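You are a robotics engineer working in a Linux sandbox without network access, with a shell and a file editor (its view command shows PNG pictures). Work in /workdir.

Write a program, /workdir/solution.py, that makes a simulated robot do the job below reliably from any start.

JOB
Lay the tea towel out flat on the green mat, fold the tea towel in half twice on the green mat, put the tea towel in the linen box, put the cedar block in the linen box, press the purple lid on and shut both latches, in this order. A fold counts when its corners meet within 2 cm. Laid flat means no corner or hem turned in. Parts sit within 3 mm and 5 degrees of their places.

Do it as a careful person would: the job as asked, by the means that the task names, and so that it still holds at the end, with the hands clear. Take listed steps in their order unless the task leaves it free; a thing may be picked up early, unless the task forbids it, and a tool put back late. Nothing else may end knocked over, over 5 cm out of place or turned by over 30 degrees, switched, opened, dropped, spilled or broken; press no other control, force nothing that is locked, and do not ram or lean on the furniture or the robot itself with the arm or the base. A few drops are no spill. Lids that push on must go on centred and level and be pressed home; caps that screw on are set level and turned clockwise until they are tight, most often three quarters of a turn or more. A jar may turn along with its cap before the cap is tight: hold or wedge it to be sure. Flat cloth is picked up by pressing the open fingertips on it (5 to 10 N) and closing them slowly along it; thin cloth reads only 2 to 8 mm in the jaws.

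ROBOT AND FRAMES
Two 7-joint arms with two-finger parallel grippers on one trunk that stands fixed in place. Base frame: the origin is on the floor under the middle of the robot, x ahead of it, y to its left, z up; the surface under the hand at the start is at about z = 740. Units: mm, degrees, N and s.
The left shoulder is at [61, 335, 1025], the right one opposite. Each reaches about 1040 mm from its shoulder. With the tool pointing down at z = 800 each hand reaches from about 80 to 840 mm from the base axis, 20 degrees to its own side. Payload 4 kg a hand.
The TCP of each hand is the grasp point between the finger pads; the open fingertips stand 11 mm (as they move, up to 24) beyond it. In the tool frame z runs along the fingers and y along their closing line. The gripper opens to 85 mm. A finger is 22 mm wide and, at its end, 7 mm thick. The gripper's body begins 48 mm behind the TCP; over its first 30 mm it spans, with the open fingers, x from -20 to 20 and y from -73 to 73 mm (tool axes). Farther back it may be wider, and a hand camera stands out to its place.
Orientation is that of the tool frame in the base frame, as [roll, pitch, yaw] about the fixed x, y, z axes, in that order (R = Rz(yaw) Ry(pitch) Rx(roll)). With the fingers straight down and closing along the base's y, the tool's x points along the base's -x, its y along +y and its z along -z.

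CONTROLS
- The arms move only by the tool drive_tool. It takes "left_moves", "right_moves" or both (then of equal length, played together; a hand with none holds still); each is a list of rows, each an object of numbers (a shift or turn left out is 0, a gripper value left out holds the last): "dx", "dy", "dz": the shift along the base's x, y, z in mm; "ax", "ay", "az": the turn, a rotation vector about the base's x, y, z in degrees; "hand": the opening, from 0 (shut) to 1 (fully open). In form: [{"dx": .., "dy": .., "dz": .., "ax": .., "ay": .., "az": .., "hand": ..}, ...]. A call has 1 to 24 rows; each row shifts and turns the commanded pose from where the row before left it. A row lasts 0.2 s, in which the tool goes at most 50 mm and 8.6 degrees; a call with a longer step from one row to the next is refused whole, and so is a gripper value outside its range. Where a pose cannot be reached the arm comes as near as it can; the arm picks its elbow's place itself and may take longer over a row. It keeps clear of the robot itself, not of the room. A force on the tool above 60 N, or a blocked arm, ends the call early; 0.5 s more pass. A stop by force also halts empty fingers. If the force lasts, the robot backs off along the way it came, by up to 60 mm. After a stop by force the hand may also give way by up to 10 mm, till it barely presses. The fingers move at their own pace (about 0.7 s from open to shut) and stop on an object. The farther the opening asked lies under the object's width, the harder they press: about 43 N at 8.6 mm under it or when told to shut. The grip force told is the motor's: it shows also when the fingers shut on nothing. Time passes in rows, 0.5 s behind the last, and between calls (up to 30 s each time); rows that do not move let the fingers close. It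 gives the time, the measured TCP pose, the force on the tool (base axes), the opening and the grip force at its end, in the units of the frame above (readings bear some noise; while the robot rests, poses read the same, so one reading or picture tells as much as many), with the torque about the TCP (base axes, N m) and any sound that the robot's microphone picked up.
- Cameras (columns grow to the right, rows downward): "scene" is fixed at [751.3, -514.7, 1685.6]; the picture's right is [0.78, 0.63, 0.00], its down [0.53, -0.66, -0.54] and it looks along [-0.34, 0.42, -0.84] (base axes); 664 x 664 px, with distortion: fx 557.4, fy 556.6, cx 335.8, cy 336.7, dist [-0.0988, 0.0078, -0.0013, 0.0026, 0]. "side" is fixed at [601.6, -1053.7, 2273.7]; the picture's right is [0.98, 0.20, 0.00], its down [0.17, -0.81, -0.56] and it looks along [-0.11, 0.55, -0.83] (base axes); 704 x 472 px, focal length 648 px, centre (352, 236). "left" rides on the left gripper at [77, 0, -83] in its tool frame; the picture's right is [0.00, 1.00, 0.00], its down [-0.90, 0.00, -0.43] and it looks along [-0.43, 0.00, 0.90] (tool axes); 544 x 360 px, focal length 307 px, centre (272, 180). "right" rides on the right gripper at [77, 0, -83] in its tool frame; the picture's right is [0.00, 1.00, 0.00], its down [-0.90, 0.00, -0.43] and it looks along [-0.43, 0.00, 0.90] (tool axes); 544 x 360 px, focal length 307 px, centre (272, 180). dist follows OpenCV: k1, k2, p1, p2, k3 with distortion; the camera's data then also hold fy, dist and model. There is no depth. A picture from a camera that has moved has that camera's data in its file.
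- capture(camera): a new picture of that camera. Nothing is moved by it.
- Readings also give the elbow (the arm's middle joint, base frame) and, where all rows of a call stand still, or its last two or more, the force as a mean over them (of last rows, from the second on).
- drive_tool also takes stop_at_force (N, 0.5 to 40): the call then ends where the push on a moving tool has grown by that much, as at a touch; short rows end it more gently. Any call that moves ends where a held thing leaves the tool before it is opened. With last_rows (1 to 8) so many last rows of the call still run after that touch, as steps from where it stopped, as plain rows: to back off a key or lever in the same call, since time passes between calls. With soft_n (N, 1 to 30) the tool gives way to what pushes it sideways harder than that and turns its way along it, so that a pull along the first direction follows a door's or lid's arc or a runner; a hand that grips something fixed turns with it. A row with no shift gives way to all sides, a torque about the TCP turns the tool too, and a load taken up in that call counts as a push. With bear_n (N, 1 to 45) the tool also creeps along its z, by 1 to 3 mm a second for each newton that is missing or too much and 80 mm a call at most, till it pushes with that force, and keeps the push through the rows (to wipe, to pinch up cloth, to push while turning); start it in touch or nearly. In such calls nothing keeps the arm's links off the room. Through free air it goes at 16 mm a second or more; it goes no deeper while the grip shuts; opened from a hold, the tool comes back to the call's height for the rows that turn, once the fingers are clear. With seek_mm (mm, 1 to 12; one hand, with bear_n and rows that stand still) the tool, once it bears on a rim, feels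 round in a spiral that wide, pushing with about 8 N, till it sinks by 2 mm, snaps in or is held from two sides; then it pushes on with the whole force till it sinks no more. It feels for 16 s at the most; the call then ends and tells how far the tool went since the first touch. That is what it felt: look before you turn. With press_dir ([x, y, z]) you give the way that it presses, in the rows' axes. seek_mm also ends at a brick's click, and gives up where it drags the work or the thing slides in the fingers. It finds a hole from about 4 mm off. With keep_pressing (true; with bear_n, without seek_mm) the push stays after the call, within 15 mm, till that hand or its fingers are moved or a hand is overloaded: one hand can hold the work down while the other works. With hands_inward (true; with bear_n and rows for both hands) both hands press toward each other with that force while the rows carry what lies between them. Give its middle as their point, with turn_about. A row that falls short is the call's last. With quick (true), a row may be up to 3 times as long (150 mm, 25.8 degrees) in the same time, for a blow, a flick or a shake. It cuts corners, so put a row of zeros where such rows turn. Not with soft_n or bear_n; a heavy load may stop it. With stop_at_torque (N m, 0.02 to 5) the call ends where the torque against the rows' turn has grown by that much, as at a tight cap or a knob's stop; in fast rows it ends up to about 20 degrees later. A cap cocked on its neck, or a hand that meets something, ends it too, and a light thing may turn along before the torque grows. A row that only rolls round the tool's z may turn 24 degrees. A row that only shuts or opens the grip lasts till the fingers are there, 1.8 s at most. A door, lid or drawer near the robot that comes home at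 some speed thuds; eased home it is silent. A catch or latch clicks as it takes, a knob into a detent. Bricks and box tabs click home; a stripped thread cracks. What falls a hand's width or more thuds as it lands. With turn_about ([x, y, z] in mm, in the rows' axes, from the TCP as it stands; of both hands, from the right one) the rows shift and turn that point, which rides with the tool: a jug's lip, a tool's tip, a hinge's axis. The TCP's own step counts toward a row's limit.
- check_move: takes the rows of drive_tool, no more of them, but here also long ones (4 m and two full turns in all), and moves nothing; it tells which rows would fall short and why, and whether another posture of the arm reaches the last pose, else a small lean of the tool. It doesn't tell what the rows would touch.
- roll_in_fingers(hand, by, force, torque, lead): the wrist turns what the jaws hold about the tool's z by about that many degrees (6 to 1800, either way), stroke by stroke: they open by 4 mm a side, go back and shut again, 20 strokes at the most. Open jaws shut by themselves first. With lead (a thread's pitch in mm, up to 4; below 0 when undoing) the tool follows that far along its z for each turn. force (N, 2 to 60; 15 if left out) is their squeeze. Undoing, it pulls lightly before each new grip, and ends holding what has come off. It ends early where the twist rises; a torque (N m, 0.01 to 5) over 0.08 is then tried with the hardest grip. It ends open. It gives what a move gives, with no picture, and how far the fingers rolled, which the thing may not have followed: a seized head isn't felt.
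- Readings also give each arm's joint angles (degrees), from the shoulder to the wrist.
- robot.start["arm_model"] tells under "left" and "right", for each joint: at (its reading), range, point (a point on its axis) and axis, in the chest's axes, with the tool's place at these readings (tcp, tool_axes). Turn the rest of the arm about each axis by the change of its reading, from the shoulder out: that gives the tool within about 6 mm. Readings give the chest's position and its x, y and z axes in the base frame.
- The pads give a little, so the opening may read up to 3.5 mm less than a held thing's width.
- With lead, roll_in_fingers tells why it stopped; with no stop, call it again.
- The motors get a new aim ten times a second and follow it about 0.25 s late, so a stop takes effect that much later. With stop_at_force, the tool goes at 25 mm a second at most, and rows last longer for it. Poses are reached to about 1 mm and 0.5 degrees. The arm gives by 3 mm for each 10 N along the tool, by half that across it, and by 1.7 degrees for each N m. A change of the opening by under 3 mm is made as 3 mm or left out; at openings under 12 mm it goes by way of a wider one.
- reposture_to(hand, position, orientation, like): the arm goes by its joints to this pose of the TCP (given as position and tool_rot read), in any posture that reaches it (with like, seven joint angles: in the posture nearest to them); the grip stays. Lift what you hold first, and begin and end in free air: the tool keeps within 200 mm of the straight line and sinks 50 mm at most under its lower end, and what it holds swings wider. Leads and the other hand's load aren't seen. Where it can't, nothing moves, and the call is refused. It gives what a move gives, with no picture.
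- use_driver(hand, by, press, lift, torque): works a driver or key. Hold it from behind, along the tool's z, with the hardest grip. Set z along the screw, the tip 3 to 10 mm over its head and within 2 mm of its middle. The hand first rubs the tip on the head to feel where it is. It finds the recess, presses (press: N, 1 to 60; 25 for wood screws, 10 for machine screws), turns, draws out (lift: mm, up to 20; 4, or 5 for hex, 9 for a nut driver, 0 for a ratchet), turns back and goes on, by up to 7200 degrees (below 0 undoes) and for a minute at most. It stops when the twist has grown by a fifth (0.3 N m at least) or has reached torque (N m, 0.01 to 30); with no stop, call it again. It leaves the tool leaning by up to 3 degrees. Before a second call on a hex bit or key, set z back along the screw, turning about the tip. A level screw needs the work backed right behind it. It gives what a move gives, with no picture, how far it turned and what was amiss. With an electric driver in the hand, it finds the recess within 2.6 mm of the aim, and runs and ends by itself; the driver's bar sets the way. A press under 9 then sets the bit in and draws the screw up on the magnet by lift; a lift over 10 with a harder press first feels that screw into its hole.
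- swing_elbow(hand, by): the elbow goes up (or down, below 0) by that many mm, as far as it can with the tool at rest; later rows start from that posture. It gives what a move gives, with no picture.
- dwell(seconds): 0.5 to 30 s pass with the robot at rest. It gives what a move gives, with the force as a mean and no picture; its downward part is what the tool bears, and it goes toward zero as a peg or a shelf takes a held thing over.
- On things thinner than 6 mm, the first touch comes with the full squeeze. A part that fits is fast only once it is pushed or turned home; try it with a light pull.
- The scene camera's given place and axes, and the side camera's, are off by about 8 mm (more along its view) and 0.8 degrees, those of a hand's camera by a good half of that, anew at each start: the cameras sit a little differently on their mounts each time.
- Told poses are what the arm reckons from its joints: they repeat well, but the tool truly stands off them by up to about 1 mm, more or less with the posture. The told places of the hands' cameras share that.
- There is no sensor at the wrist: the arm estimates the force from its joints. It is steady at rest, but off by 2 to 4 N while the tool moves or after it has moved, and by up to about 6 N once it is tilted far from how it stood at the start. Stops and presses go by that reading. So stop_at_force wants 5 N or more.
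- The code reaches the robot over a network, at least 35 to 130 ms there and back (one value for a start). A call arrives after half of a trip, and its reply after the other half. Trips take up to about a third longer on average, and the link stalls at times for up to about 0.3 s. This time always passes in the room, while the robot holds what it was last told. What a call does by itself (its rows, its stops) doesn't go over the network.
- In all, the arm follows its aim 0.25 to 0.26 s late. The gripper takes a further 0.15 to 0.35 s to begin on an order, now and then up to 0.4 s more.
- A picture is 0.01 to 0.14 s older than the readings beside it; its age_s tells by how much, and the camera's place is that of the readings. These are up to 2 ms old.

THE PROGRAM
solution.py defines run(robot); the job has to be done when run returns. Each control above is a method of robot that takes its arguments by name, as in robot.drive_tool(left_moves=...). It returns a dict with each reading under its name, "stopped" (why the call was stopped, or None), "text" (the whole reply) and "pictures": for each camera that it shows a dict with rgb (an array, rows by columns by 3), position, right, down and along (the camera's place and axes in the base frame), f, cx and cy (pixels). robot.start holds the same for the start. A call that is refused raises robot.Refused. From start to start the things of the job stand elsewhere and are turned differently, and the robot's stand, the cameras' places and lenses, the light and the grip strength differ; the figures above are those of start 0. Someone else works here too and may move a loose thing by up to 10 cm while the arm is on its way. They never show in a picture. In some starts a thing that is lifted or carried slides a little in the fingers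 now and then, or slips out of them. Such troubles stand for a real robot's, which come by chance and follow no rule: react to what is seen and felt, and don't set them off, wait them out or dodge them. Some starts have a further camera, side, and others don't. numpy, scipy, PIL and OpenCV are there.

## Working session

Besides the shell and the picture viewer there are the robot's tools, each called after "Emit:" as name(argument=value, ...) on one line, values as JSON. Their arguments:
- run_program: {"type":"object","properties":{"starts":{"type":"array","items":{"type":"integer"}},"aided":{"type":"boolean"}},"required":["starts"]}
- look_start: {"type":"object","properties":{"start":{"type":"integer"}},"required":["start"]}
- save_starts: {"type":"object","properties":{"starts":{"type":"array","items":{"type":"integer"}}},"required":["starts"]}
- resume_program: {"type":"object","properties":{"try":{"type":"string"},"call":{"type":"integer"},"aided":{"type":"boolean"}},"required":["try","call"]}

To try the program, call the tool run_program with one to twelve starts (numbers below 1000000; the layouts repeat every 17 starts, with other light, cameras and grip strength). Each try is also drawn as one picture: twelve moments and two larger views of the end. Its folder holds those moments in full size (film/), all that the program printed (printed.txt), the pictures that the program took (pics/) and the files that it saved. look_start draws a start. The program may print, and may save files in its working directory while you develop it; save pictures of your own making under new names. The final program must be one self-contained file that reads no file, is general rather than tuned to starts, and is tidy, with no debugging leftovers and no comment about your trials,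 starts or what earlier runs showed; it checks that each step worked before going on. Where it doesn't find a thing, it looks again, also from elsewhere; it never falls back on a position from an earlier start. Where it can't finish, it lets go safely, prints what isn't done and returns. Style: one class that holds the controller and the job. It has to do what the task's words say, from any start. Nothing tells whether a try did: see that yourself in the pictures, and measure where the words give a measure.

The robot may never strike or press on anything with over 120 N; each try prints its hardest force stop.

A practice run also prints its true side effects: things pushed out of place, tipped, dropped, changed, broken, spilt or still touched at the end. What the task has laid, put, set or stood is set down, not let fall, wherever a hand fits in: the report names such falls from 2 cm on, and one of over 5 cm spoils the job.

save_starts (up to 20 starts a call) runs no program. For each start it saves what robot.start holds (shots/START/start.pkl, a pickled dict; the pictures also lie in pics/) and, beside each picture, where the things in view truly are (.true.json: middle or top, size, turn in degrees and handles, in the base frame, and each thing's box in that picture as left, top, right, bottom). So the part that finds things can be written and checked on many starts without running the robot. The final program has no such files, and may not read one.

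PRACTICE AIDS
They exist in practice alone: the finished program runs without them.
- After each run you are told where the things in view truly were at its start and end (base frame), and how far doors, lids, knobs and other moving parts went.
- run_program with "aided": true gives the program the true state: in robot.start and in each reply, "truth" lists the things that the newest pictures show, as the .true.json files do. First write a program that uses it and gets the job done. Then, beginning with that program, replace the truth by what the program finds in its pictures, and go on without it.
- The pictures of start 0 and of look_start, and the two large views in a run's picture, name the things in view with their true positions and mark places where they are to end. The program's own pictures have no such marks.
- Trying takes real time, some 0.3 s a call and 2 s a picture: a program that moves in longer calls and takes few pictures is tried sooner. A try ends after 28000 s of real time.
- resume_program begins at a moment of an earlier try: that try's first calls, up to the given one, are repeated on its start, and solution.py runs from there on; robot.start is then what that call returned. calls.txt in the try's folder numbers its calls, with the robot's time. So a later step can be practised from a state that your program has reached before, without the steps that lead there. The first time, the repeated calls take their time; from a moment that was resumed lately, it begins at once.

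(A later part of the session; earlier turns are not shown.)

```bash
cd /workdir; cat src/52_spread.py
```

```text
    # ---------------------------------------------------------------- laying the towel out

    def spread_towel(self, towel):
        """Works on the towel till it is seen to lie flat on the mat, and returns its frame. Two opposite corners
        are limp and tend to stand up. The folds come out best with these at the far left and near right: `limp`
        adds up what speaks for that, and each turn of the towel reverses it."""
        turns, limp, tried = 0, 0.0, []
        for _ in range(48):
            frame = towel and self.towel_frame(towel)
            standing = [k for k in frame['cut'] if k not in tried] if frame and frame['share'] > 0.96 else []
            if not tried:
                limp += sum(min(frame['corners'][k]['gap'] - 4, 8) * (1 if k % 2 else -1) for k in standing)
            square = frame and frame['share'] > 0.95 and not frame['cut'] and (limp > -1 or turns > 4)
            smooth = square and frame['share'] > 0.99 and frame['dent'] < 8 and frame['lack'] < (13 if 'pull' in tried else 9)
            placed = smooth and self.over_mat(frame['places'], 1).all()
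            self.say('limp', limp, turns, tried)
            if (placed and self.lies_down('right', frame['corners'][2], 7.5 if limp > 1 or turns > 3 else 3.5)
                    and self.lies_down('left', frame['corners'][1], 9)):
                self.say('STEP FLAT')
                return frame
            if towel is None or towel['area'] < 12000:
                self.fetch_towel()
                turns, limp, tried = 0, -2.0 * (self.unfurlings == 1), []
            elif self.tired(): pass
            elif standing:
                self.iron_corner(frame['corners'][standing[0]])
                tried.append(standing[0])
            elif square and not placed and frame['dent'] < 15 and frame['lack'] < 20 and tried.count('pull') < 2:
                self.pull_edge(frame)
                tried.append('pull')
            elif frame and (turns == 0 or turns < 6 and norm(frame['places'][0] - frame['places'][3]) > TOWEL_SIZE[0] - 22):
                self.turn_over(frame)
                turns, limp, tried = turns + 1, -limp, []
            elif self.is_stacked(towel) and 'shake' not in tried:
                self.shake_out(towel)
                tried.append('shake')
            else:
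                self.unfurl_from(towel['corners'] + towel['tips'])
                turns, limp, tried = 0, 0.0, []
            towel = self.look_at_mat()
        raise Unfinished('the tea towel is not laid flat')

    def look_at_mat(self):
        self.go({'left': self.view_pose('left', self.on_mat(-34, 0), 500, 180)}, opening=85)
        return self.see_towel(self.shoot('left'), self.mat[:2], (230, 290))

    def fetch_towel(self):
        """Finds the towel where it lies off the mat, and starts on it."""
        heap = self.find('tea towel', self.spot_towel, 400, 180)
        box = self.places.get('box')
        if box is not None and norm(heap - box[:2]) < 150:
            place = box[:2] + np.clip(heap - box[:2], (-50, -30), (50, 30))
            self.unfurl_from([dict(place=place + [0, 24], inward=toward(-90))])
            return
        corners = self.see_corners(self.last_picture, heap, (190, 210), TABLE_Z + 2)
        if not corners:
            corners = self.see_corners(self.look_at('left', heap + [0, 90], 280, 150), heap, (190, 210), TABLE_Z + 2)
        corners.sort(key=lambda corner: -corner['score'] - corner['place'][1] / 500)
        self.say('heap', heap, [(np.round(c['place']).tolist(), round(float(c['score']), 2)) for c in corners])
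        self.unfurl_from(corners + [dict(place=heap + toward(way) * 55, inward=-toward(way)) for way in (180, 135)])

    def is_stacked(self, towel):
        """Whether the towel lies in a small pile of layers."""
        return towel['area'] < 0.33 * np.prod(TOWEL_SIZE) and not towel['hidden'].any()

    def shake_out(self, towel):
        """Lifts a pile by its top layer, so that the towel falls open, and draws it out over the mat."""
        pose = self.plan_pinch('left', towel['middle'], self.mat[2])
        self.say('SHAKE', towel['middle'])
        if pose is None:
            return
        self.send({'right': self.rest_pose('right')})
        self.hover({'left': pose})
        if self.pinch({'left': pose}):
            self.move({'left': self.above('left', self.pose('left'), 140)}, step=25)
            self.carry({'left': pose[3]}, (0, 0), [(20, 100, 420), (20, 180, 420), (20, 170, 350), (20, -160, 30)])
        self.put_down()

    def plan_start(self, end):
        """The hand for a corner or a tip by which the towel is first lifted, and its plan; None if neither can take it."""
        first = 'left' if self.mat_coordinates(end['place'])[1] > -90 else 'right'
        for hand in (first, other(first)):
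            along = self.mat[2] - SIDE[hand] * 90
            plan = self.plan_corner(hand, end, along) if 'long' in end else self.plan_tip(hand, end, along + 35)
            if plan:
                return hand, *plan
        return None

    def unfurl_from(self, ends):
        """Takes the towel by the first of these corners and tips that a hand can reach, and unfurls it. A corner has
        to show again from close by; else those that do show from there come first."""
        for _ in range(10):
            if not ends:
                return
            end, *ends = ends
            plan = self.plan_start(end)
            if plan and 'long' in end:
                self.send({other(plan[0]): self.rest_pose(other(plan[0]))})
                self.hover({plan[0]: plan[1]})
                found = self.corners_below(plan[0], end['place'], 190)
                corner = self.same_corner(end, found, 130) or (end if 'close' in end else None)
                self.say('corner', end['place'], heading(end['long']), corner and corner['place'])
                if corner is None:
                    ends = [dict(new, close=True) for new in found if new['score'] > 0.3] + ends
                end, plan = corner, corner and self.plan_start(corner)
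            if plan:
                hand, pose, yaw = plan
                twist = np.sign(wrap(heading(end['short']) - heading(end['long']))) if 'long' in end else 1
                self.send({other(hand): self.rest_pose(other(hand))})
                self.hover({hand: pose})
                if not (self.pinch_firmly({hand: pose}, {hand: unit(pose[:2] - end['place'])}) and self.unfurl(hand, yaw, twist)):
                    self.put_down()
                return

    def unfurl(self, hand, yaw, twist):
        """With one corner in the hand, the other hand takes the opposite corner from the end of the towel's train.
        Laid down by that diagonal, the towel shows the corner at the end of the long edge, and is laid flat by that
        edge. `twist` is 1 where the corner's short edge runs to the left of its long one, else -1."""
        self.unfurlings += 1
        side, helper = SIDE[hand], other(hand)
        along, trail = self.mat[2] - side * 90, side * twist
        yaws = {hand: yaw - 35 * twist}
        self.move({hand: self.above(hand, self.pose(hand), 140)}, step=25)
        train = [(60, -side * 60, 420), (20, -side * 150, 500), (20, -side * 115, 470), (20, side * 280, 190)]
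        if not (self.holds_cloth(hand) and self.carry(yaws, (0, 0), train)):
            return False
        self.trace('train')

        towel = self.look_beside(helper, self.on_mat(30, -side * 20))
        if towel is None:
            return False
        cloth = towel['xy'][towel['cloth']]
        end = cloth[np.argmax(cloth @ toward(along))]
        near, far = (cloth[np.linalg.norm(cloth - end, axis=1) < reach].mean(0) for reach in (35, 70))
        inward = unit(far - end)
        plan = self.plan_tip(helper, dict(place=near - inward * 22, inward=inward), along + 180)
        if plan is None or norm(near - self.pose(hand)[:2]) < 200:
            return False
        self.hover({helper: plan[0]})
        if not self.pinch_firmly({helper: plan[0]}, {helper: inward}):
            return False
        yaws[helper] = plan[1]
        if not self.carry(yaws, (0, min(self.span(), 380)), [(20, 70 * side, 230), (trail * -150, 20, 290)]):
            return False
        line = (0, self.draw_taut(440) - 6)
        self.peek('diagonal')
        if not self.carry(yaws, line, [(trail * x, 20, z) for x, z in ((-170, 270), (-145, 225), (-40, 145), (70, 65), (135, 25))]):
            return False
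        self.release([helper], PINCH_WIDTH)

        expected = self.on_mat(trail * -10, 20 - side * (280 - line[1] / 2))
        towel = self.look_beside(helper, expected)
        ends = [] if towel is None else [corner for corner in towel['corners'] if corner['long'] @ toward(along) < -0.4] + towel['tips']
        ends = [end for end in ends if 280 < norm(end['place'] - self.pose(hand)[:2]) < 400 and norm(end['place'] - expected[:2]) < 130]
        self.say('ends', expected, [(np.round(e['place']).tolist(), 'long' in e) for e in ends])
        plan = self.plan_end(helper, ends[0], along + 180, trail) if ends else None
        if plan is None:
            return False
        self.hover({helper: plan[0]})
        if 'long' in ends[0]:
            plan = self.plan_corner(helper, self.corner_again(helper, ends[0], 40), along + 180) or plan
        if not self.pinch_firmly({helper: plan[0]}, {helper: unit(plan[0][:2] - ends[0]['place'])}):
            return False
        self.move({hand: self.above(hand, self.pose(hand), 70) for hand in SIDE}, step=25)
        return self.lay_out({hand: yaw, helper: plan[1]}, 290, 350, 263)

    def look_beside(self, hand, place):
        """Looks at the mat round a place while the other hand goes on holding the towel."""
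        self.send({hand: self.view_pose(hand, np.r_[place[:2], MAT_Z], 320, SIDE[hand] * 180)}, opening={hand: 85})
        return self.see_towel(self.shoot(hand), place[:2], (170, 230))

    def plan_end(self, hand, end, goal, trail):
        """Plans the pinch of a corner or a tip at the end of a long edge, which is to run along the heading `goal`."""
        if 'long' in end:
            return self.plan_corner(hand, end, goal)
        return self.plan_tip(hand, end, goal + 45 * trail * SIDE[hand])

    def lay_out(self, yaws, slack, taut, drop):
        """Hangs the towel by its long edge, `drop` long, over the mat's near side, draws that edge taut and drags
        the towel down toward the far side. Tells whether the hands held it to the end."""
        if not self.carry(yaws, (0, min(self.span() - 8, slack)), [(x, 0, drop + 55) for x in (-90, -150)]):
            return False
        line = (0, self.draw_taut(taut) - 3)
        if not (self.carry(yaws, line, [(-195, 0, drop + 37), (-172, 0, drop + 3), (drop - 171, 0, 44)])
                and self.carry(yaws, line, [(drop - 149, 0, 24), (drop - 140, 0, 8)], step=12)):
            return False
        self.unroll_hem(toward(self.mat[2]), 282 - drop if drop < 250 else 20)
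        return True

    def turn_over(self, frame):
        """Takes a towel that lies about open by its near edge and lays it out the other side up."""
        ends = dict(left=frame['corners'][0], right=frame['corners'][3])
        self.say('TURN', -1, [(np.round(e['place']).tolist(), round(float(e['score']), 2)) for e in ends.values()])
        yaws = {hand: side * 90 + self.mat[2] for hand, side in SIDE.items()}
        self.hover({hand: self.plan_sweep(hand, end['place'] + end['long'] * 12, end['short'], 1, (yaws[hand], 0, 0))[0][0]
                    for hand, end in ends.items()})
        ends = {hand: self.corner_again(hand, end, 15) for hand, end in ends.items()}
        edges = {hand: end['place'] + end['long'] * 12 for hand, end in ends.items()}
        self.say('KIND', 3)
        if not (self.gather_edge(edges, {hand: end['short'] for hand, end in ends.items()}, 1) and self.lay_out(yaws, 355, 380, 235)):
            self.put_down()

    def towel_frame(self, towel):
        """For a towel that lies about open on the mat: its corners (near left, far left, far right, near right),
        with a score of 0 for those that don't lie bare, and how far the outline is drawn in between them."""
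        outline = towel['outline'][~towel['hidden']]
        _, angle, size = self.rectangle(outline)
        axes = turn2(wrap(angle - 90, 180)).T
        if towel['area'] < 0.7 * np.prod(TOWEL_SIZE) or np.abs(size - TOWEL_SIZE).max() > 70:
            return None
        corners = []
        for signs in np.array([[-1, 1], [1, 1], [1, -1], [-1, -1]]):
            short, long = -signs[:, None] * axes
            tip, place = self.square_corner(outline, long, short)
            corner = dict(place=place, long=long, short=short, score=0)
            corners.append(next((bare for bare in towel['corners'] if norm(bare['place'] - tip) < 9 and bare['long'] @ long > 0.7), corner))
        places = np.array([corner['place'] for corner in corners])
        dent = max(cv2.pointPolygonTest(places.astype(np.float32), tuple(map(float, point)), True) for point in outline[::4])
        lack = np.max(np.tile(TOWEL_SIZE[::-1], 2) - np.linalg.norm(places - np.roll(places, -1, 0), axis=1))
        share = towel['area'] / np.prod(TOWEL_SIZE)
        corners = [dict(corner, gap=np.linalg.norm(outline - corner['place'], axis=1).min()) for corner in corners]
        cut = [k for k, corner in enumerate(corners) if corner['gap'] > 4.6]
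        self.say('frame', np.round(places).tolist(), 'dent', dent, 'lack', lack, 'bare', np.array([c['score'] for c in corners]) * 10, 'share', share * 100, 'gaps', np.array([c['gap'] for c in corners]))
        return dict(corners=corners, places=places, towel=towel, share=share, dent=dent, lack=lack, cut=cut)

    @staticmethod
    def square_corner(outline, long, short):
        """The tip of an outline from which its edges run these two ways, and the place where those edges meet."""
        tip = outline[np.argmin(outline @ (long + short))]
        near = outline[np.linalg.norm(outline - tip, axis=1) < 26]
        return tip, (near @ short).min() * short + (near @ long).min() * long

    def lies_down(self, hand, corner, limit):
        """Whether a far corner does not stand up. Seen aslant from outside, a standing corner is missing from the
        outline by more than the limit."""
        self.send({hand: self.aim(hand, np.r_[corner['place'] - corner['short'] * 25, MAT_Z + 90], heading(corner['short']))}, opening=85)
        close = self.see_towel(self.shoot(hand), corner['place'] + 30 * (corner['long'] + corner['short']), (65, 65))
        if close is None:
            return False
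        place = self.square_corner(close['outline'], corner['long'], corner['short'])[1]
        self.say('STAND short', hand, np.linalg.norm(close['outline'] - place, axis=1).min(), place - corner['place'], limit)
        return np.linalg.norm(close['outline'] - place, axis=1).min() < limit

    def iron_corner(self, corner):
        """Strokes a corner that stands up or lies turned over on top outward with the shut fingertips, and presses it down."""
        out = -unit(corner['long'] + corner['short'])
        hand = 'left' if self.mat_coordinates(corner['place'])[1] > 0 else 'right'
        yaw = SIDE[hand] * 180 + wrap(heading(out) + 90, 180)
        reach = 2 * min(corner['gap'], 30) + 20
        way = [self.holding(hand, np.r_[corner['place'] - out * inset, MAT_Z + z], yaw) for inset, z in ((reach, 50), (reach, 5), (7, 5))]
        self.say('IRON', hand, corner['place'], corner['gap'])
        self.go({hand: way[0]}, opening={hand: 0})
        self.move({hand: way[1]}, step=20)
        self.move({hand: way[2]}, step=8)
        self.press([hand], 6, 3)
        self.lift([hand], 60, step=30)

    def pull_edge(self, frame):
        """Draws wrinkles out: the shut fingertips press on the long edge that lags more behind its place,
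        each where its half of that edge lags most, and slide it there."""
        places, out = self.mat_coordinates(frame['places']), TOWEL_SIZE[1] / 2 + 10
        ends = dict(left=places[:2, 1].min(), right=places[2:, 1].max())
        plans = []
        for way in (1, -1):
            spots = {}
            for hand, side in SIDE.items():
                edge = [(self.mat_coordinates(self.cloth_ends(frame['towel'], self.on_mat(0, ends[hand] - side * inset)[:2], self.mat[2])[int(way > 0)]), bonus)
                        for inset, bonus in ((15, 0), (45, 2), (80, 4), (110, 1))]
                spots[hand] = min(edge, key=lambda spot: way * spot[0][0] - spot[1])[0]
            plans.append((sum(out - way * x for x, _ in spots.values()), way, spots))
        _, way, spots = max(plans, key=lambda plan: plan[0])
        middle = places[:, 1].mean()
        spare = np.clip(TOWEL_SIZE[0] - np.ptp(places[[1, 2] if way > 0 else [0, 3], 1]), 0, 30)
        poses = {hand: self.holding(hand, self.on_mat(x - way * 9, y, 2), SIDE[hand] * 270) for hand, (x, y) in spots.items()}
        shifts = {hand: turn2(self.mat[2]) @ [way * max(1, out - way * x), np.clip(middle, -10, 10) - middle + SIDE[hand] * spare / 2]
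                  for hand, (x, y) in spots.items()}
        self.say('PULL', way, *spots.values(), *shifts.values())
        self.slide(poses, shifts)

    def slide(self, poses, shifts):
        """Presses the shut fingertips on the cloth, and moves them on by the shifts."""
        self.send({hand: self.above(hand, pose, 60) for hand, pose in poses.items()}, opening=0)
        self.move({hand: [shifted(pose, dz=10), pose] for hand, pose in poses.items()}, step=25)
        self.press(poses, 7, 5)
        self.trace('pressed')
        count = math.ceil(max(map(norm, shifts.values())) / 8)
        self.drive({hand: [{'dx': float(dx) / count, 'dy': float(dy) / count}] * count + [{}] for hand, (dx, dy) in shifts.items()},
                   bear_n=7, press_dir=[0, 0, -1])
        self.trace('pulled')
        self.lift(poses, 60, step=30)
```

```bash
cd /workdir; cat src/54_fold.py src/70_pack.py src/80_job.py; cat dev/e71.py; cat dev/devjob.py
```

```text
    # ---------------------------------------------------------------- folding the towel

    def look_close(self, hand):
        """The towel as a hovering hand sees it."""
        return self.see_towel(self.shoot(hand), self.mat[:2], (200, 250))

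    def upright(self, hand, xy, z, yaw):
        """The pose that has the fingertips, opened for a pinch, round xy and z over the mat."""
        return self.at_tip(hand, np.r_[xy, MAT_Z + z], yaw, (0, 0), PINCH_WIDTH)

    def leave_crease(self, way):
        """Lets go of a crease that lies on the mat, so that it stays at the towel's edge."""
        self.grip(SIDE, 22)
        self.move({hand: [shifted(self.pose(hand), *way * 6, 10), shifted(self.pose(hand), *way * 15, 70)] for hand in SIDE}, step=15)

    def fold_ends(self, frame):
        """The first fold: the hands lift the towel by the middles of its long edges, and drape it down again
        with its ends together. Tells whether they held it to the end."""
        edges = dict(left=frame['places'][[1, 2]].mean(0), right=frame['places'][[0, 3]].mean(0))
        angle = heading(edges['left'] - edges['right'])

        def grips():
            return {hand: self.upright(hand, edge - SIDE[hand] * 13 * toward(angle), 2, angle + 180) for hand, edge in edges.items()}

        for hand, pose in grips().items():
            self.hover({hand: pose})
        for hand, side in SIDE.items():
            towel = self.look_close(hand)
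            if towel is None:
                return False
            edge = self.cloth_ends(towel, *self.middle_line(towel, edges[hand], angle))[int(side > 0)]
            self.say('edge middle', hand, edges[hand], edge)
            if norm(edge - edges[hand]) > 12:
                return False
            edges[hand] = edge
        angle = heading(edges['left'] - edges['right'])
        yaws = {hand: side * 180 + self.mat[2] for hand, side in SIDE.items()}
        crease = np.clip(-120 - self.mat[1], -140, -100)   # where both hands will reach the hems
        if not (self.pinch(grips()) and self.carry(yaws, (self.span(), 0), [(0, 20, 60), (0, 50, 190), (0, crease + 295, 210)], step=30)):
            return False
        line = (self.draw_taut(275) - 4, 0)
        self.peek('drape1')
        if not self.carry(yaws, line, [(0, crease + y, z) for y, z in ((260, 185), (195, 158), (120, 112), (35, 45), (0, 8))], step=25):
            return False
        self.leave_crease(toward(self.mat[2] - 90))
        self.send({'right': self.rest_pose('right')})
        return True

    def take_side(self, towel, turn, layers, insets, stances):
        """Takes the folded towel by the side that faces `turn` degrees from straight ahead, each hand at its inset
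        from an end of that side. Returns the place on it midway between the hands, with the heading that it faces;
        None if they don't hold it."""
        middle, angle, _ = self.rectangle(towel['outline'])
        angle = self.mat[2] + turn + wrap(angle - self.mat[2], 90)
        out, along = toward(angle), toward(angle + 90)
        reach, length = (np.max((towel['outline'] - middle) @ axis) - 2 for axis in (out, along))
        edges = {hand: middle + out * reach + side * along * (length - insets[hand]) for hand, side in SIDE.items()}
        self.hover({hand: self.plan_sweep(hand, edge, -out, layers, stances[hand])[0][0] for hand, edge in edges.items()})
        for hand, side in SIDE.items():
            close = self.look_close(hand)
            if close is None:
                return None
            end = self.cloth_ends(close, edges[hand] - out * 25, heading(side * along))[1]
            edge = self.cloth_ends(close, end - side * along * insets[hand], angle)[1]
            self.say('side', hand, edges[hand], edge)
            if norm(edge - edges[hand]) > 14:
                return None
            edges[hand] = edge
        edges['left'] += along * max(0.0, LEAST_SPAN - (edges['left'] - edges['right']) @ along)
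        if not self.gather_edge(edges, dict.fromkeys(SIDE, -out), layers):
            return None
        return np.r_[np.mean(list(edges.values()), 0), angle]

    def fold_sides(self, towel):
        """The second fold: the hands turn the far side over on to the near one. Tells whether they held it to the end."""
        origin = self.take_side(towel, 0, 2, dict(left=12, right=35), dict.fromkeys(SIDE, (90, 0, 0)))
        if origin is None:
            return False
        origin[:2] -= toward(origin[2]) * (self.rectangle(towel['outline'])[2][0] / 2 - 2)
        course = [(35, 0, 76), (0, 0, 80), (-55, 0, 60), (-85, 0, 28), (-95, 0, 12)]
        if not self.follow(self.stations({hand: self.pose(hand)[3] for hand in SIDE}, (0, self.span()), course, origin), 14):
            return False
        self.iron_hem(-toward(origin[2]))
        return True

    def iron_hem(self, outward):
        """Lets go of a hem of two layers that has been turned over, so that it springs open, and strokes it flat."""
        tips = {hand: self.fingertips(hand) for hand in SIDE}
        self.grip(SIDE, 72)
        self.lift(SIDE, 45, step=20)
        self.peek('sprung')
        ways = {hand: [self.holding(hand, np.r_[tip + outward * on, MAT_Z + z], self.pose(hand)[3])
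                       for on, z in ((-8, 47), (-8, 9.5), (24, 9.5), (48, 7))] for hand, tip in tips.items()}
        self.move({hand: way[0] for hand, way in ways.items()}, opening=0, settle=3)
        self.move({hand: way[1:] for hand, way in ways.items()}, step=9)
        self.move({hand: self.above(hand, self.pose(hand), 110) for hand in SIDE}, step=30)

    def fingertips(self, hand):
        """The x and y of the shut fingertips."""
        return self.backed(self.pose(hand), -finger_length(0))[:2]

    def lift_into_box(self, towel, box):
        """Takes the folded towel by its hems, with all corners in the left hand, and draws it over the rim and down
        on to the box's floor. Tells whether the hands held it to the end."""
        start = self.take_side(towel, 90, 4, dict(left=27, right=12), dict(left=(180, 0, 0), right=(-180, -SPLAY, 0)))
        if start is None:
            return False
        line = (0, norm(self.fingertips('left') - self.fingertips('right')))

        def stations(origin, course, share):
            yaws = {hand: side * 180 - 90 + origin[2] for hand, side in SIDE.items()}
            splay = dict(left=0.45 * share * SPLAY, right=(1 - 0.45 * share) * SPLAY)
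            return self.stations(yaws, line, [(x, 0, z) for x, z in course], origin, splay)

        over = start - np.r_[toward(start[2]) * 105, 20]
        end = box + np.r_[turn2(box[2]) @ [-165, 0], 0]
        legs = [stations(start, [(-90, 130)], 0)] + [stations(over + (end - over) * share, [(0, 257)], share) for share in np.linspace(0, 1, 6)]
        self.raise_elbows(['right'], 15)
        if not self.follow({hand: [leg[hand][0] for leg in legs] for hand in SIDE}, 26):
            return False
        self.peek('over'); self.trace('over')
        if not self.follow(stations(end, [(0, 205), (55, 188), (105, 158), (145, 105), (172, 60), (195, 30), (224, 20)], 1), 16):
            return False
        self.trace('in')
        self.grip(SIDE, 52)
        self.move(stations(end, [(224, 120)], 1), step=20)
        return True

    def lies_folded(self, towel, size):
        """Whether the towel lies on the mat as a clean rectangle, its size that of the fold with the bulge of its edges."""
        if towel is None:
            return False
        seen = self.rectangle(towel['outline'])[2]
        self.say('CHECK', seen, 100 * towel['area'] / np.prod(seen))
        return np.all(np.abs(seen - 7 - size) < (9, 5)) and towel['area'] > 0.94 * np.prod(seen) and self.over_mat(towel['outline'], -3).all()

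    def lies_in_box(self, box):
        """Whether the towel's stripes show as one straight band on the floor of the box."""
        xy = self.grid(box[:2], (200, 170))
        tone, seen = self.sample(self.look_at('right', box, 330, -90), xy, TABLE_Z + 12)
        stripes = xy[ndimage.binary_opening(self.shows('stripe', tone) & seen, np.ones((3, 3)))]
        inside = stripes[np.all(np.abs((stripes - box[:2]) @ turn2(box[2])) < (125, 95), axis=1)]
        self.say('CHECK stripes', len(stripes), len(inside), len(inside) and self.rectangle(inside)[2])
        return len(inside) > 2000 and np.all(np.abs(self.rectangle(inside)[2] - (148, 48)) < 28)

    def pack_towel(self):
        """Lays the towel flat, folds it twice and puts it in the box. After each step it goes on from what it sees:
        a towel that no longer lies folded is laid flat anew."""
        towel, folds = None, 0
        for _ in range(20):
            if folds == 2 and self.lies_folded(towel, TOWEL_SIZE / 2):
                box = self.find_box()
                held = self.lift_into_box(towel, box)
                self.say('STEP IN', held)
                if held and self.lies_in_box(self.find_box()):
                    self.res(3)
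                    return
                folds = 0
            elif folds == 1 and self.lies_folded(towel, (TOWEL_SIZE[1], TOWEL_SIZE[0] / 2)):
                held = self.fold_sides(towel)
                self.say('STEP F2', held)
                folds = 2 * held
            else:
                held = self.fold_ends(self.spread_towel(towel))
                self.say('STEP F1', held)
                folds = int(held)
            if not held:
                self.put_down()
            towel = self.look_at_mat()
            self.res(folds)
        raise Unfinished('the tea towel is not folded and in the box')

    # ---------------------------------------------------------------- the block

    def find_box(self):
        return self.find('box', self.see_box, 370, 90)

    def plan_block(self, block, box):
        """The hand, its poses for taking the block and for setting it down, and the width that it grips.
        Both poses lean alike, across the closing line, so the block comes down as flat as it lay."""
        for slope, hand in itertools.product(range(0, 42, 3), SIDE):
            for turn, width in ((0, BLOCK_SIZE[1]), (180, BLOCK_SIZE[1]), (90, BLOCK_SIZE[0]), (270, BLOCK_SIZE[0])):
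                height = 3 + 11 * math.sin(math.radians(slope))
                poses = [self.at_tip(hand, np.r_[xy, z + height], way + 180, toward(way) * slope, width) for xy, z, way in
                         ((block[:2], TABLE_Z, block[2] + turn), (box[:2], TABLE_Z + 4, self.bearing(hand, box)))]
                if abs(self.winding(hand, block, poses[0][3])) < 100 and all(
                        self.reaches(hand, pose[:3] + [0, 0, dz], pose[4:]) for pose in poses for dz in (0, 110)):
                    return hand, *poses, width
        raise Unfinished('the block is out of reach')

    def take_block(self, box):
        """Picks the block up; returns the plan for it, or None if it is not in the hand."""
        block = self.find('block', self.see_block, 330)
        for _ in range(3):
            hand, take, put, width = self.plan_block(block, box)
            self.go({hand: shifted(take, dz=110)}, opening={hand: width + 32})
            self.travel({hand: self.backed(take, 45)})
            seen = self.see_block(self.shoot(hand), block, 70)
            if seen is None:
                return None
            moved, block = norm(seen[:2] - block[:2]) + abs(wrap(seen[2] - block[2], 180)) / 2, seen
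            if moved < 8:
                break
        self.move({hand: take}, step=20)
        self.grip([hand], 0)
        self.lift([hand], 25, step=20)
        self.trace('block', [hand])
        if abs(self.opening(hand) - width + 2) < 6:
            return hand, put, width
        self.let_go(hand, width + 32)
        return None

    @staticmethod
    def backed(pose, distance):
        """The pose drawn back along the fingers."""
        return shifted(pose, *(-distance * tool_axes(pose[3], pose[4:])[:, 2]))

    def let_go(self, hand, width):
        """Sets down what the hand holds, opens the hand and lifts it clear."""
        if self.opening(hand) > 1:
            self.lift([hand], TABLE_Z + 20 - self.pose(hand)[2], step=5, stop_at_force=6)
        self.grip([hand], width)
        self.travel({hand: self.level(hand)})

    def block_in_box(self, box):
        picture = self.look_at(self.nearer_hand(box), box, 370, SIDE[self.nearer_hand(box)] * 90)
        return any(patch['area'] > 700 and np.all(np.abs((patch['middle'] - box[:2]) @ turn2(box[2])) < (115, 85))
                   for patch in self.patches(picture, 'cedar', TABLE_Z + 30, box))

    def pack_block(self):
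        for _ in range(5):
            box = self.find_box()
            plan = self.take_block(box)
            if plan is None:
                continue
            hand, put, width = plan
            if self.go({hand: shifted(put, dz=110)}, loaded=True) and self.opening(hand) > width / 2:
                self.move({hand: shifted(put, dz=45)}, step=25)
                self.let_go(hand, width + 14)
            if self.block_in_box(box):
                return
        raise Unfinished('the cedar block is not in the box')


    # ---------------------------------------------------------------- the whole job

    def get_ready(self):
        self.find_mat()
        self.calibrate()
        self.find_box()

    def stand_back(self):
        """Sets down whatever the hands hold, and takes them away."""
        for hand in SIDE:
            if self.opening(hand) > 0.6 and self.now[hand + '_gripper_force'] > 2:
                self.let_go(hand, self.opening(hand) + 25)
        self.go({})

    def work(self):
        """Does the steps in their order; one that fails is begun anew, twice at the most."""
        steps = [('find the mat and the box', self.get_ready),
                 ('lay the tea towel flat, fold it twice and put it in the box', self.pack_towel),
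                 ('put the cedar block in the box', self.pack_block),
                 ('press the lid on', self.put_lid_on),
                 ('shut both latches', self.shut_latches)]
        failures = 0
        while steps and failures < 3:
            try:
                steps[0][1]()
                self.say('STEP done', steps[0][0][:14])
                steps, failures = steps[1:], 0
            except (Unfinished, self.robot.Refused) as trouble:
                print('Trouble:', trouble)
                self.say('STEP trouble', trouble)
                failures += 1
                self.stand_back()
        self.stand_back()
        print('Not done: ' + '; '.join(words for words, _ in steps) if steps else 'The job is done.')
def run(robot):
    s = Dev(robot); s.limit = 780
    try:
        s.work(); s.tl(); s.res(5)
    except Exception:
        import traceback; s.say(traceback.format_exc()[-600:])

import time, pickle
class Dev(Job):
    def __init__(s, robot):
        s.logf = open('log.txt', 'w', buffering=1); s.t0 = time.time(); s.n = 0; s.truth = {}
        for t in robot.start.get('truth') or []: s.truth[t['name'] + ('_top' if 'top' in t else '')] = t
        if 'arm_model' not in robot.start:
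            robot.start['arm_model'] = {h: {'point': [0, [61, 335 * k, 0]]} for h, k in SIDE.items()}
        super().__init__(robot)
    def restore(s, st):
        s.white = {k: np.array(v) for k, v in st['white'].items()}; s.mount_error = {k: np.array(v) for k, v in st['mount_error'].items()}
        s.mat = np.array(st['mat']); s.mat_size = np.array(st['mat_size'])
    def resume(s):
        st = STS[min(STS, key=lambda t: abs(t - s.now['time_s']))]; s.restore(st); s.say('resumed', st['name']); return st['name']
    def say(s, *a):
        f = lambda x: np.round(x, 1).tolist() if isinstance(x, (np.ndarray, float)) else x
        print(f"[{s.now['time_s']:.0f}s {time.time()-s.t0:.0f}r]", *map(f, a), file=s.logf)
    def trace(s, tag, hands=('left', 'right')):
        L = s.now
        s.say(tag, *[f"{h[0].upper()} {np.round(s.pose(h)).astype(int).tolist()} z={L[h+'_position'][2]} F={L[h+'_ft_force']} w={L[h+'_gripper_width']} g={L[h+'_gripper_force']:.0f} j={[int(v) for v in L[h+'_joint angles']]}".replace(', ', ',') for h in hands], (L['stopped'] or '')[8:40])
    def drive(s, rows, **o):
        ok = super().drive(rows, **o)
        t = s.now['text'].split('time_s')[0].strip()
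        if (t or not ok) and 'as much as was asked' not in (s.now['stopped'] or ''): s.say('NOTE', (t or s.now['stopped'])[:260].replace('\n', ' | '))
        for k in s.now:
            if 'sound' in k or 'heard' in k or 'micro' in k: s.say('SOUND', k, s.now[k])
        return ok
    def move(s, ways, *a, **o):
        ok = super().move(ways, *a, **o)
        if not ok and not s.now['stopped']:
            for h, w in ways.items():
                e = s.pose(h) - np.atleast_2d(w)[-1]
                if norm(e[:3]) > 10 or norm(e[3:]) > 5: s.say('SHORT', h, np.atleast_2d(w)[-1], 'err', e, [int(v) for v in s.now[h + '_joint angles']], s.pose(h))
            s.say('TEXT', [l[:200] for l in s.now['text'].split(chr(10)) if not l.startswith(('left_', 'right_', 'time_s', 'chest', 'truth'))][:3])
        return ok
    def shoot(s, cam, tag=''):
        rep = s.robot.capture(camera=cam); p = rep['pictures'][cam]
        for t in rep.get('truth') or []: s.truth[t['name'] + ('_top' if 'top' in t else '')] = t
        s.n += 1
        tag = tag or sys._getframe(1).f_code.co_name
        t = [t for t in rep.get('truth') or [] if t['name'] == 'tea towel']
        s.say('cap', s.n, cam, tag, *([str(np.array(t[0]['own_corners'], int).tolist()).replace(' ', ''), t[0]['lies_open'], t[0]['top_z']] if t and tag != 'calibrate' else []))
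        q = s.develop(cam, p)
        if cam in SIDE: s.last_picture = q
        pickle.dump(dict(p, truth=rep.get('truth'), tag=tag, cam=cam, last={k: v for k, v in s.now.items() if k not in ('pictures', 'text', 'truth')},
                         white=s.white, mount_error=s.mount_error, mat=s.mat, mat_size=s.mat_size, box=getattr(s, 'box', None)), open(f'c{s.n:03d}.pkl', 'wb'))
        return q
    def tl(s, cam='scene', tag='x'):
        s.shoot(cam, tag); T = s.truth
        if T: s.say(tag, 'lid', T['linen box lid']['centre'], T['linen box lid']['yaw'], T['linen box lid']['tilt'], 'box', T['linen box']['centre'], T['linen box']['yaw'], 'latches', T['linen box right latch']['now'], T['linen box left latch']['now'])
    def res(s, k):
        if 'tea towel' not in s.truth: return
        c = np.array(s.truth['tea towel']['own_corners']); d = np.linalg.norm(c[:, None] - c, axis=2)
        s.say(f'RES{k}', np.r_[d[0, 1], d[3, 2]] if k == 1 else np.r_[d[0, 1], d[3, 2], d[0, 3], d[1, 2], d.max()])
    def tired(s):
        if s.now['time_s'] > s.limit: raise TimeoutError
    def peek(s, tag): s.shoot('scene', tag)
import sys
```

```bash
cd /workdir; cat dev/t_f2.py; cat dev/t_z.py; cat dev/e62.py; cat dev/mkst.py; ls runs | tail -15; ls runs/072_start120 | head -8; grep -n "swept\|layer_left\|sprung\|RES2\|covered" runs/072_start120/log.txt | cut -c1-330
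```

```text
import sys,glob,re,ast,numpy as np
for run in sys.argv[1:]:
  for d in sorted(glob.glob(f'runs/{run}_start*'),key=lambda d:int(d.split('start')[1])):
    L=open(d+'/log.txt').read().split('\n'); i=0
    for k,l in enumerate(L):
        if 'STEP F2 True' in l:
            a=max(j for j in range(k) if 'CHECK [28' in L[j] or 'CHECK [27' in L[j])
            cap=lambda l: np.array(ast.literal_eval(re.search(r'\[\[.*\]\]',l).group(0)))
            c0=cap([l for l in L[:a] if 'look_at_mat' in l][-1]); sp=[l for l in L[a:k] if 'sprung' in l]; c2=cap([l for l in L[k:] if 'look_at_mat' in l][0])
            sw=[l for l in L[a:k] if 'swept' in l]; w=re.findall(r'w=([\d.]+) g=(\d+)',sw[-1]); cov=[l.split()[-1] for l in L[a:k] if 'covered' in l]
            far=np.argsort(-c0[:,0])[:2]; near=np.argsort(c0[:,0])[:2]; far=far[np.argsort(c0[far,2])]
            ref=c2[near].mean(0)
            f=lambda c:' '.join('(%3d,%3d,%2d)'%(*(c[i,:2]-ref[:2]),c[i,2]-744) for i in far)
            print(d.split('/')[1][:3],d.split('start')[1].rjust(3),'far',far,'before',' '.join('(%3d,%2d)'%(c0[i,0]-c0[near,0].mean(),c0[i,2]-744) for i in far),'sprung',f(cap(sp[-1])) if sp else '','end',f(c2),'w',*[a for a,b in w],'cov',*cov,'=>',int(np.linalg.norm(c2[:,None]-c2,axis=2).max()))
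import sys,re; sys.path.insert(0,'/workdir/dev')
from off import *
# zoom: t_z.py RUN size ncols start:caps
run=sys.argv[1]; size=int(sys.argv[2]); n=int(sys.argv[3]); ims=[]
for a in sys.argv[4:]:
  s,caps=a.split(':'); s=int(s); r=glob.glob(f'runs/{run}_start{s}')[0]; j=job(s)
  for i in map(int,caps.split(',')):
    c=pickle.load(open(f'{r}/c{i:03d}.pkl','rb')); p=dev(j,c); T=tr(c,'tea towel'); H=size*3//4
    if c['tag']=='look_at_mat':
        mid=np.array(T['centre'][:2]); half=105 if T['lies_open']<.4 else 160
        xy=j.grid(mid,(half,half*4/3),half*2/H); im=draw(j,p,None,748,None,xy).copy()
        for k,q in enumerate(T['own_corners'] if T else []):
            u=((np.array(q[:2])-xy[0,0])/(half*2/H))[::-1].astype(int); cv2.circle(im,tuple(map(int,u)),2,(255,0,0),-1); cv2.putText(im,str(k),(int(u[0])+3,int(u[1])),0,.35,(255,255,0),1)
    elif c['cam'] in ('scene','side'):
        u,v=project(c,[np.add(T['centre'],[0,0,10])])[0].astype(int); b=np.pad(c['rgb'],((200,200),(200,200),(0,0))); im=b[v+200-54:v+200+54,u+200-72:u+200+72]
    else: im=c['rgb'][:,32:512]
    im=cv2.resize(im,(size,H),interpolation=cv2.INTER_AREA if im.shape[1]>size else cv2.INTER_CUBIC)
    im=np.clip(im*(220/max(1,np.percentile(im,92))),0,255).astype(np.uint8); cv2.putText(im,f"{s}:{i} {c['tag']}",(3,14),0,.45,(255,255,0),1); ims.append(im)
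ims+=[ims[0]*0]*(-len(ims)%n)
save('v/a.png',sheet(ims,n))
import os, re
def run(robot):
    s = Dev(robot); s.resume()
    n = int(re.search(r'(\d+)_start', os.getcwd()).group(1)) if re.search(r'(\d+)_start', os.getcwd()) else 0
    s.say('run', n, os.getcwd())
    try:
        t = s.see_towel(s.shoot('left'), s.mat[:2], (230, 290))
        s.places['box'] = box = s.mat + [35, -348, 0]
        old = s.layer_left
        def layer_left(*a):
            if old(*a): raise TimeoutError
        s.layer_left = layer_left
        if LAG:
            def sweep(ways):
                rows = {}
                for hand, way in ways.items():
                    r = [s.row(a, b) for (a, _), (b, _) in zip(way, way[1:])] + [{} for _ in range(5)]
                    for k, (_, o) in enumerate(way[1:]): r[k + LAG]['hand'] = float(o / 85)
                    rows[hand] = r
                s.drive(rows)
            s.sweep = sweep
        s.say('IN', s.lift_into_box(t, box))
        s.shoot('scene'); s.res(3)
    except Exception:
        import traceback; s.say(traceback.format_exc()[-100:])
LAG = 1
import sys; sys.path.insert(0,'/workdir/dev')
from off import *
# usage: mkst.py 040_start30:17 ...  -> dev/st.py (calibration by time) and the call numbers
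out={}
for a in sys.argv[1:]:
    r,n=a.split(':'); c=pickle.load(open(f'runs/{r}/c{int(n):03d}.pkl','rb'))
    calls=[l for l in open(f'runs/{r}/calls.txt') if 'capture' in l]
    f=lambda v:np.round(v,3).tolist()
    out[float(c['last']['time_s'])]=dict(white={k:f(v) for k,v in c['white'].items()},mount_error={k:f(v) for k,v in c['mount_error'].items()},mat=f(c['mat']),mat_size=f(c['mat_size']),name=a)
    print(a,c['last']['time_s'],calls[int(n)-1][:60].strip())
open('dev/st.py','w').write('STS='+repr(out)+'\n')
071_start116
071_start117
071_start118
072_start119
072_start120
072_start121
072_start122
072_start123
072_start124
072_start125
072_start126
072_start127
072_start128
072_start129
072_start130
c001.pkl
c002.pkl
c003.pkl
c004.pkl
c005.pkl
c006.pkl
c007.pkl
c008.pkl
33:[129s 414r] cap 16 scene sprung [[567,195,778],[582,-136,749],[376,-176,744],[367,213,747]] 0.8 778.0
42:[148s 457r] swept L [404,201,768,90,3,0] z=768.2 F=[-3.0,0.0,11.3] w=2.7 g=41 j=[-5,41,-37,123,55,30,14] R [414,-160,768,-86,3,0] z=768.1 F=[-5.5,-0.6,12.0] w=3.7 g=20 j=[23,36,-4,119,8,22,59] 
44:[166s 531r] cap 20 scene sprung [[317,242,744],[295,-152,750],[552,-168,762],[578,220,758]] 1.0 762.0
70:[228s 665r] swept L [548,60,769,90,-5,0] z=768.8 F=[4.1,3.5,10.0] w=3.7 g=14 j=[12,57,-30,75,26,58,44] R [545,-88,768,-271,-5,0] z=768.1 F=[2.3,-3.7,10.7] w=4.8 g=26 j=[44,55,36,81,-37,59,-89] 
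71:[230s 677r] cap 30 left layer_left [[306,70,745],[307,71,744],[508,61,798],[510,65,832]] 0.4 832.0
72:[230s 677r] covered left 0 4
73:[230s 679r] cap 31 right layer_left [[306,70,745],[307,71,744],[508,61,798],[510,65,832]] 0.4 832.0
74:[230s 679r] covered right 0 22
75:[237s 722r] cap 32 scene sprung [[305,70,745],[307,71,744],[359,63,751],[349,66,777]] 0.2 777.0
79:[250s 762r] RES2 [14.1, 31.5, 30.3, 19.4, 32.8]
104:[382s 1230r] cap 39 scene sprung [[407,234,748],[399,-161,756],[665,-118,742],[566,205,756]] 0.8 772.0
113:[400s 1264r] swept L [443,214,768,80,3,-1] z=768.1 F=[-4.1,0.4,12.5] w=2.4 g=42 j=[0,39,-23,117,35,26,49] R [435,-146,768,-82,3,0] z=768.0 F=[-5.9,-2.3,10.2] w=3.1 g=16 j=[8,41,-26,113,37,30,36] 
115:[415s 1320r] cap 43 scene sprung [[569,226,747],[568,-163,744],[293,-166,744],[294,219,744]] 1.0 754.0
126:[437s 1359r] swept L [335,213,768,90,3,0] z=768.2 F=[-4.3,-0.5,11.0] w=3.1 g=11 j=[21,31,-4,136,18,10,47] R [331,-154,768,-90,3,0] z=768.1 F=[-8.4,-1.8,13.6] w=4.4 g=11 j=[19,34,-19,131,43,18,12] 
128:[451s 1413r] cap 48 scene sprung [[295,230,747],[302,-160,761],[572,-167,747],[570,224,748]] 1.0 761.0
139:[474s 1455r] swept L [332,212,768,84,3,0] z=768.1 F=[-4.0,-0.5,11.1] w=3.7 g=12 j=[22,31,-2,137,13,9,58] R [344,-152,769,-90,3,0] z=768.6 F=[1.8,0.3,12.6] w=2.4 g=42 j=[17,35,-20,129,45,19,11] 
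141:[489s 1517r] cap 53 scene sprung [[570,224,746],[546,-136,767],[319,-185,744],[299,204,744]] 0.9 767.0
150:[509s 1553r] swept L [341,201,768,94,3,0] z=768.2 F=[2.4,-0.5,9.3] w=2.4 g=7 j=[28,31,3,135,-1,10,61] R [356,-171,768,-88,3,0] z=768.0 F=[-4.3,0.8,12.4] w=3.1 g=13 j=[12,35,-22,128,43,20,19] 
152:[523s 1606r] cap 57 scene sprung [[318,238,751],[310,-143,766],[551,-167,762],[576,205,755]] 1.0 766.0
170:[574s 1692r] swept L [377,241,768,76,3,-1] z=768.1 F=[-3.7,-0.6,13.2] w=4.8 g=12 j=[8,33,-9,130,21,14,67] R [351,-126,768,-98,3,0] z=768.3 F=[-7.2,1.6,13.6] w=8.2 g=33 j=[24,35,-16,125,31,20,15] 
172:[588s 1736r] cap 63 scene sprung [[571,227,744],[565,-156,744],[291,-163,744],[300,227,744]] 1.0 755.0
188:[627s 1806r] swept L [357,196,769,90,3,0] z=768.6 F=[1.6,-2.9,7.9] w=2.7 g=20 j=[13,33,-14,131,36,16,28] R [350,-175,768,-90,3,0] z=768.2 F=[-5.2,0.3,13.4] w=4.1 g=15 j=[18,34,-14,130,34,16,26] 
190:[641s 1857r] cap 69 scene sprung [[314,237,749],[303,-151,761],[552,-165,761],[575,207,755]] 1.0 761.0
220:[719s 2024r] swept L [547,61,769,89,-5,0] z=768.8 F=[5.7,3.5,10.4] w=4.1 g=42 j=[14,56,-25,75,22,57,47] R [544,-87,768,-271,-5,1] z=768.2 F=[6.5,-4.8,8.4] w=7.1 g=31 j=[34,52,18,80,-21,54,-100] 
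221:[720s 2032r] cap 80 left layer_left [[308,71,755],[306,65,744],[506,64,798],[508,56,819]] 0.4 819.0
222:[720s 2032r] covered left 0 4
223:[720s 2033r] cap 81 right layer_left [[308,71,755],[306,65,744],[506,64,798],[508,56,819]] 0.4 819.0
224:[720s 2033r] covered right 0 29
225:[728s 2057r] cap 82 scene sprung [[305,71,751],[306,66,744],[327,63,768],[306,61,760]] 0.3 768.0
228:[738s 2075r] RES2 [4.6, 16.1, 7.2, 18.5, 18.5]
236:[756s 2112r] swept L [321,27,770,180,1,-6] z=770.4 F=[5.3,6.5,13.7] w=6.8 g=29 j=[54,36,11,120,-27,22,-20] R [430,33,771,-180,-31,-5] z=771.4 F=[-3.2,7.2,14.0] w=10.9 g=42 j=[37,66,2,53,-15,89,-31] 
237:[759s 2130r] cap 87 left layer_left [[301,-8,798],[319,1,785],[310,-5,834],[297,-7,806]] 0.2 834.0
238:[759s 2130r] covered left 0 8
239:[759s 2132r] cap 88 right layer_left [[301,-8,798],[319,1,785],[310,-5,834],[297,-7,806]] 0.2 834.0
240:[759s 2132r] covered right 123 85
```

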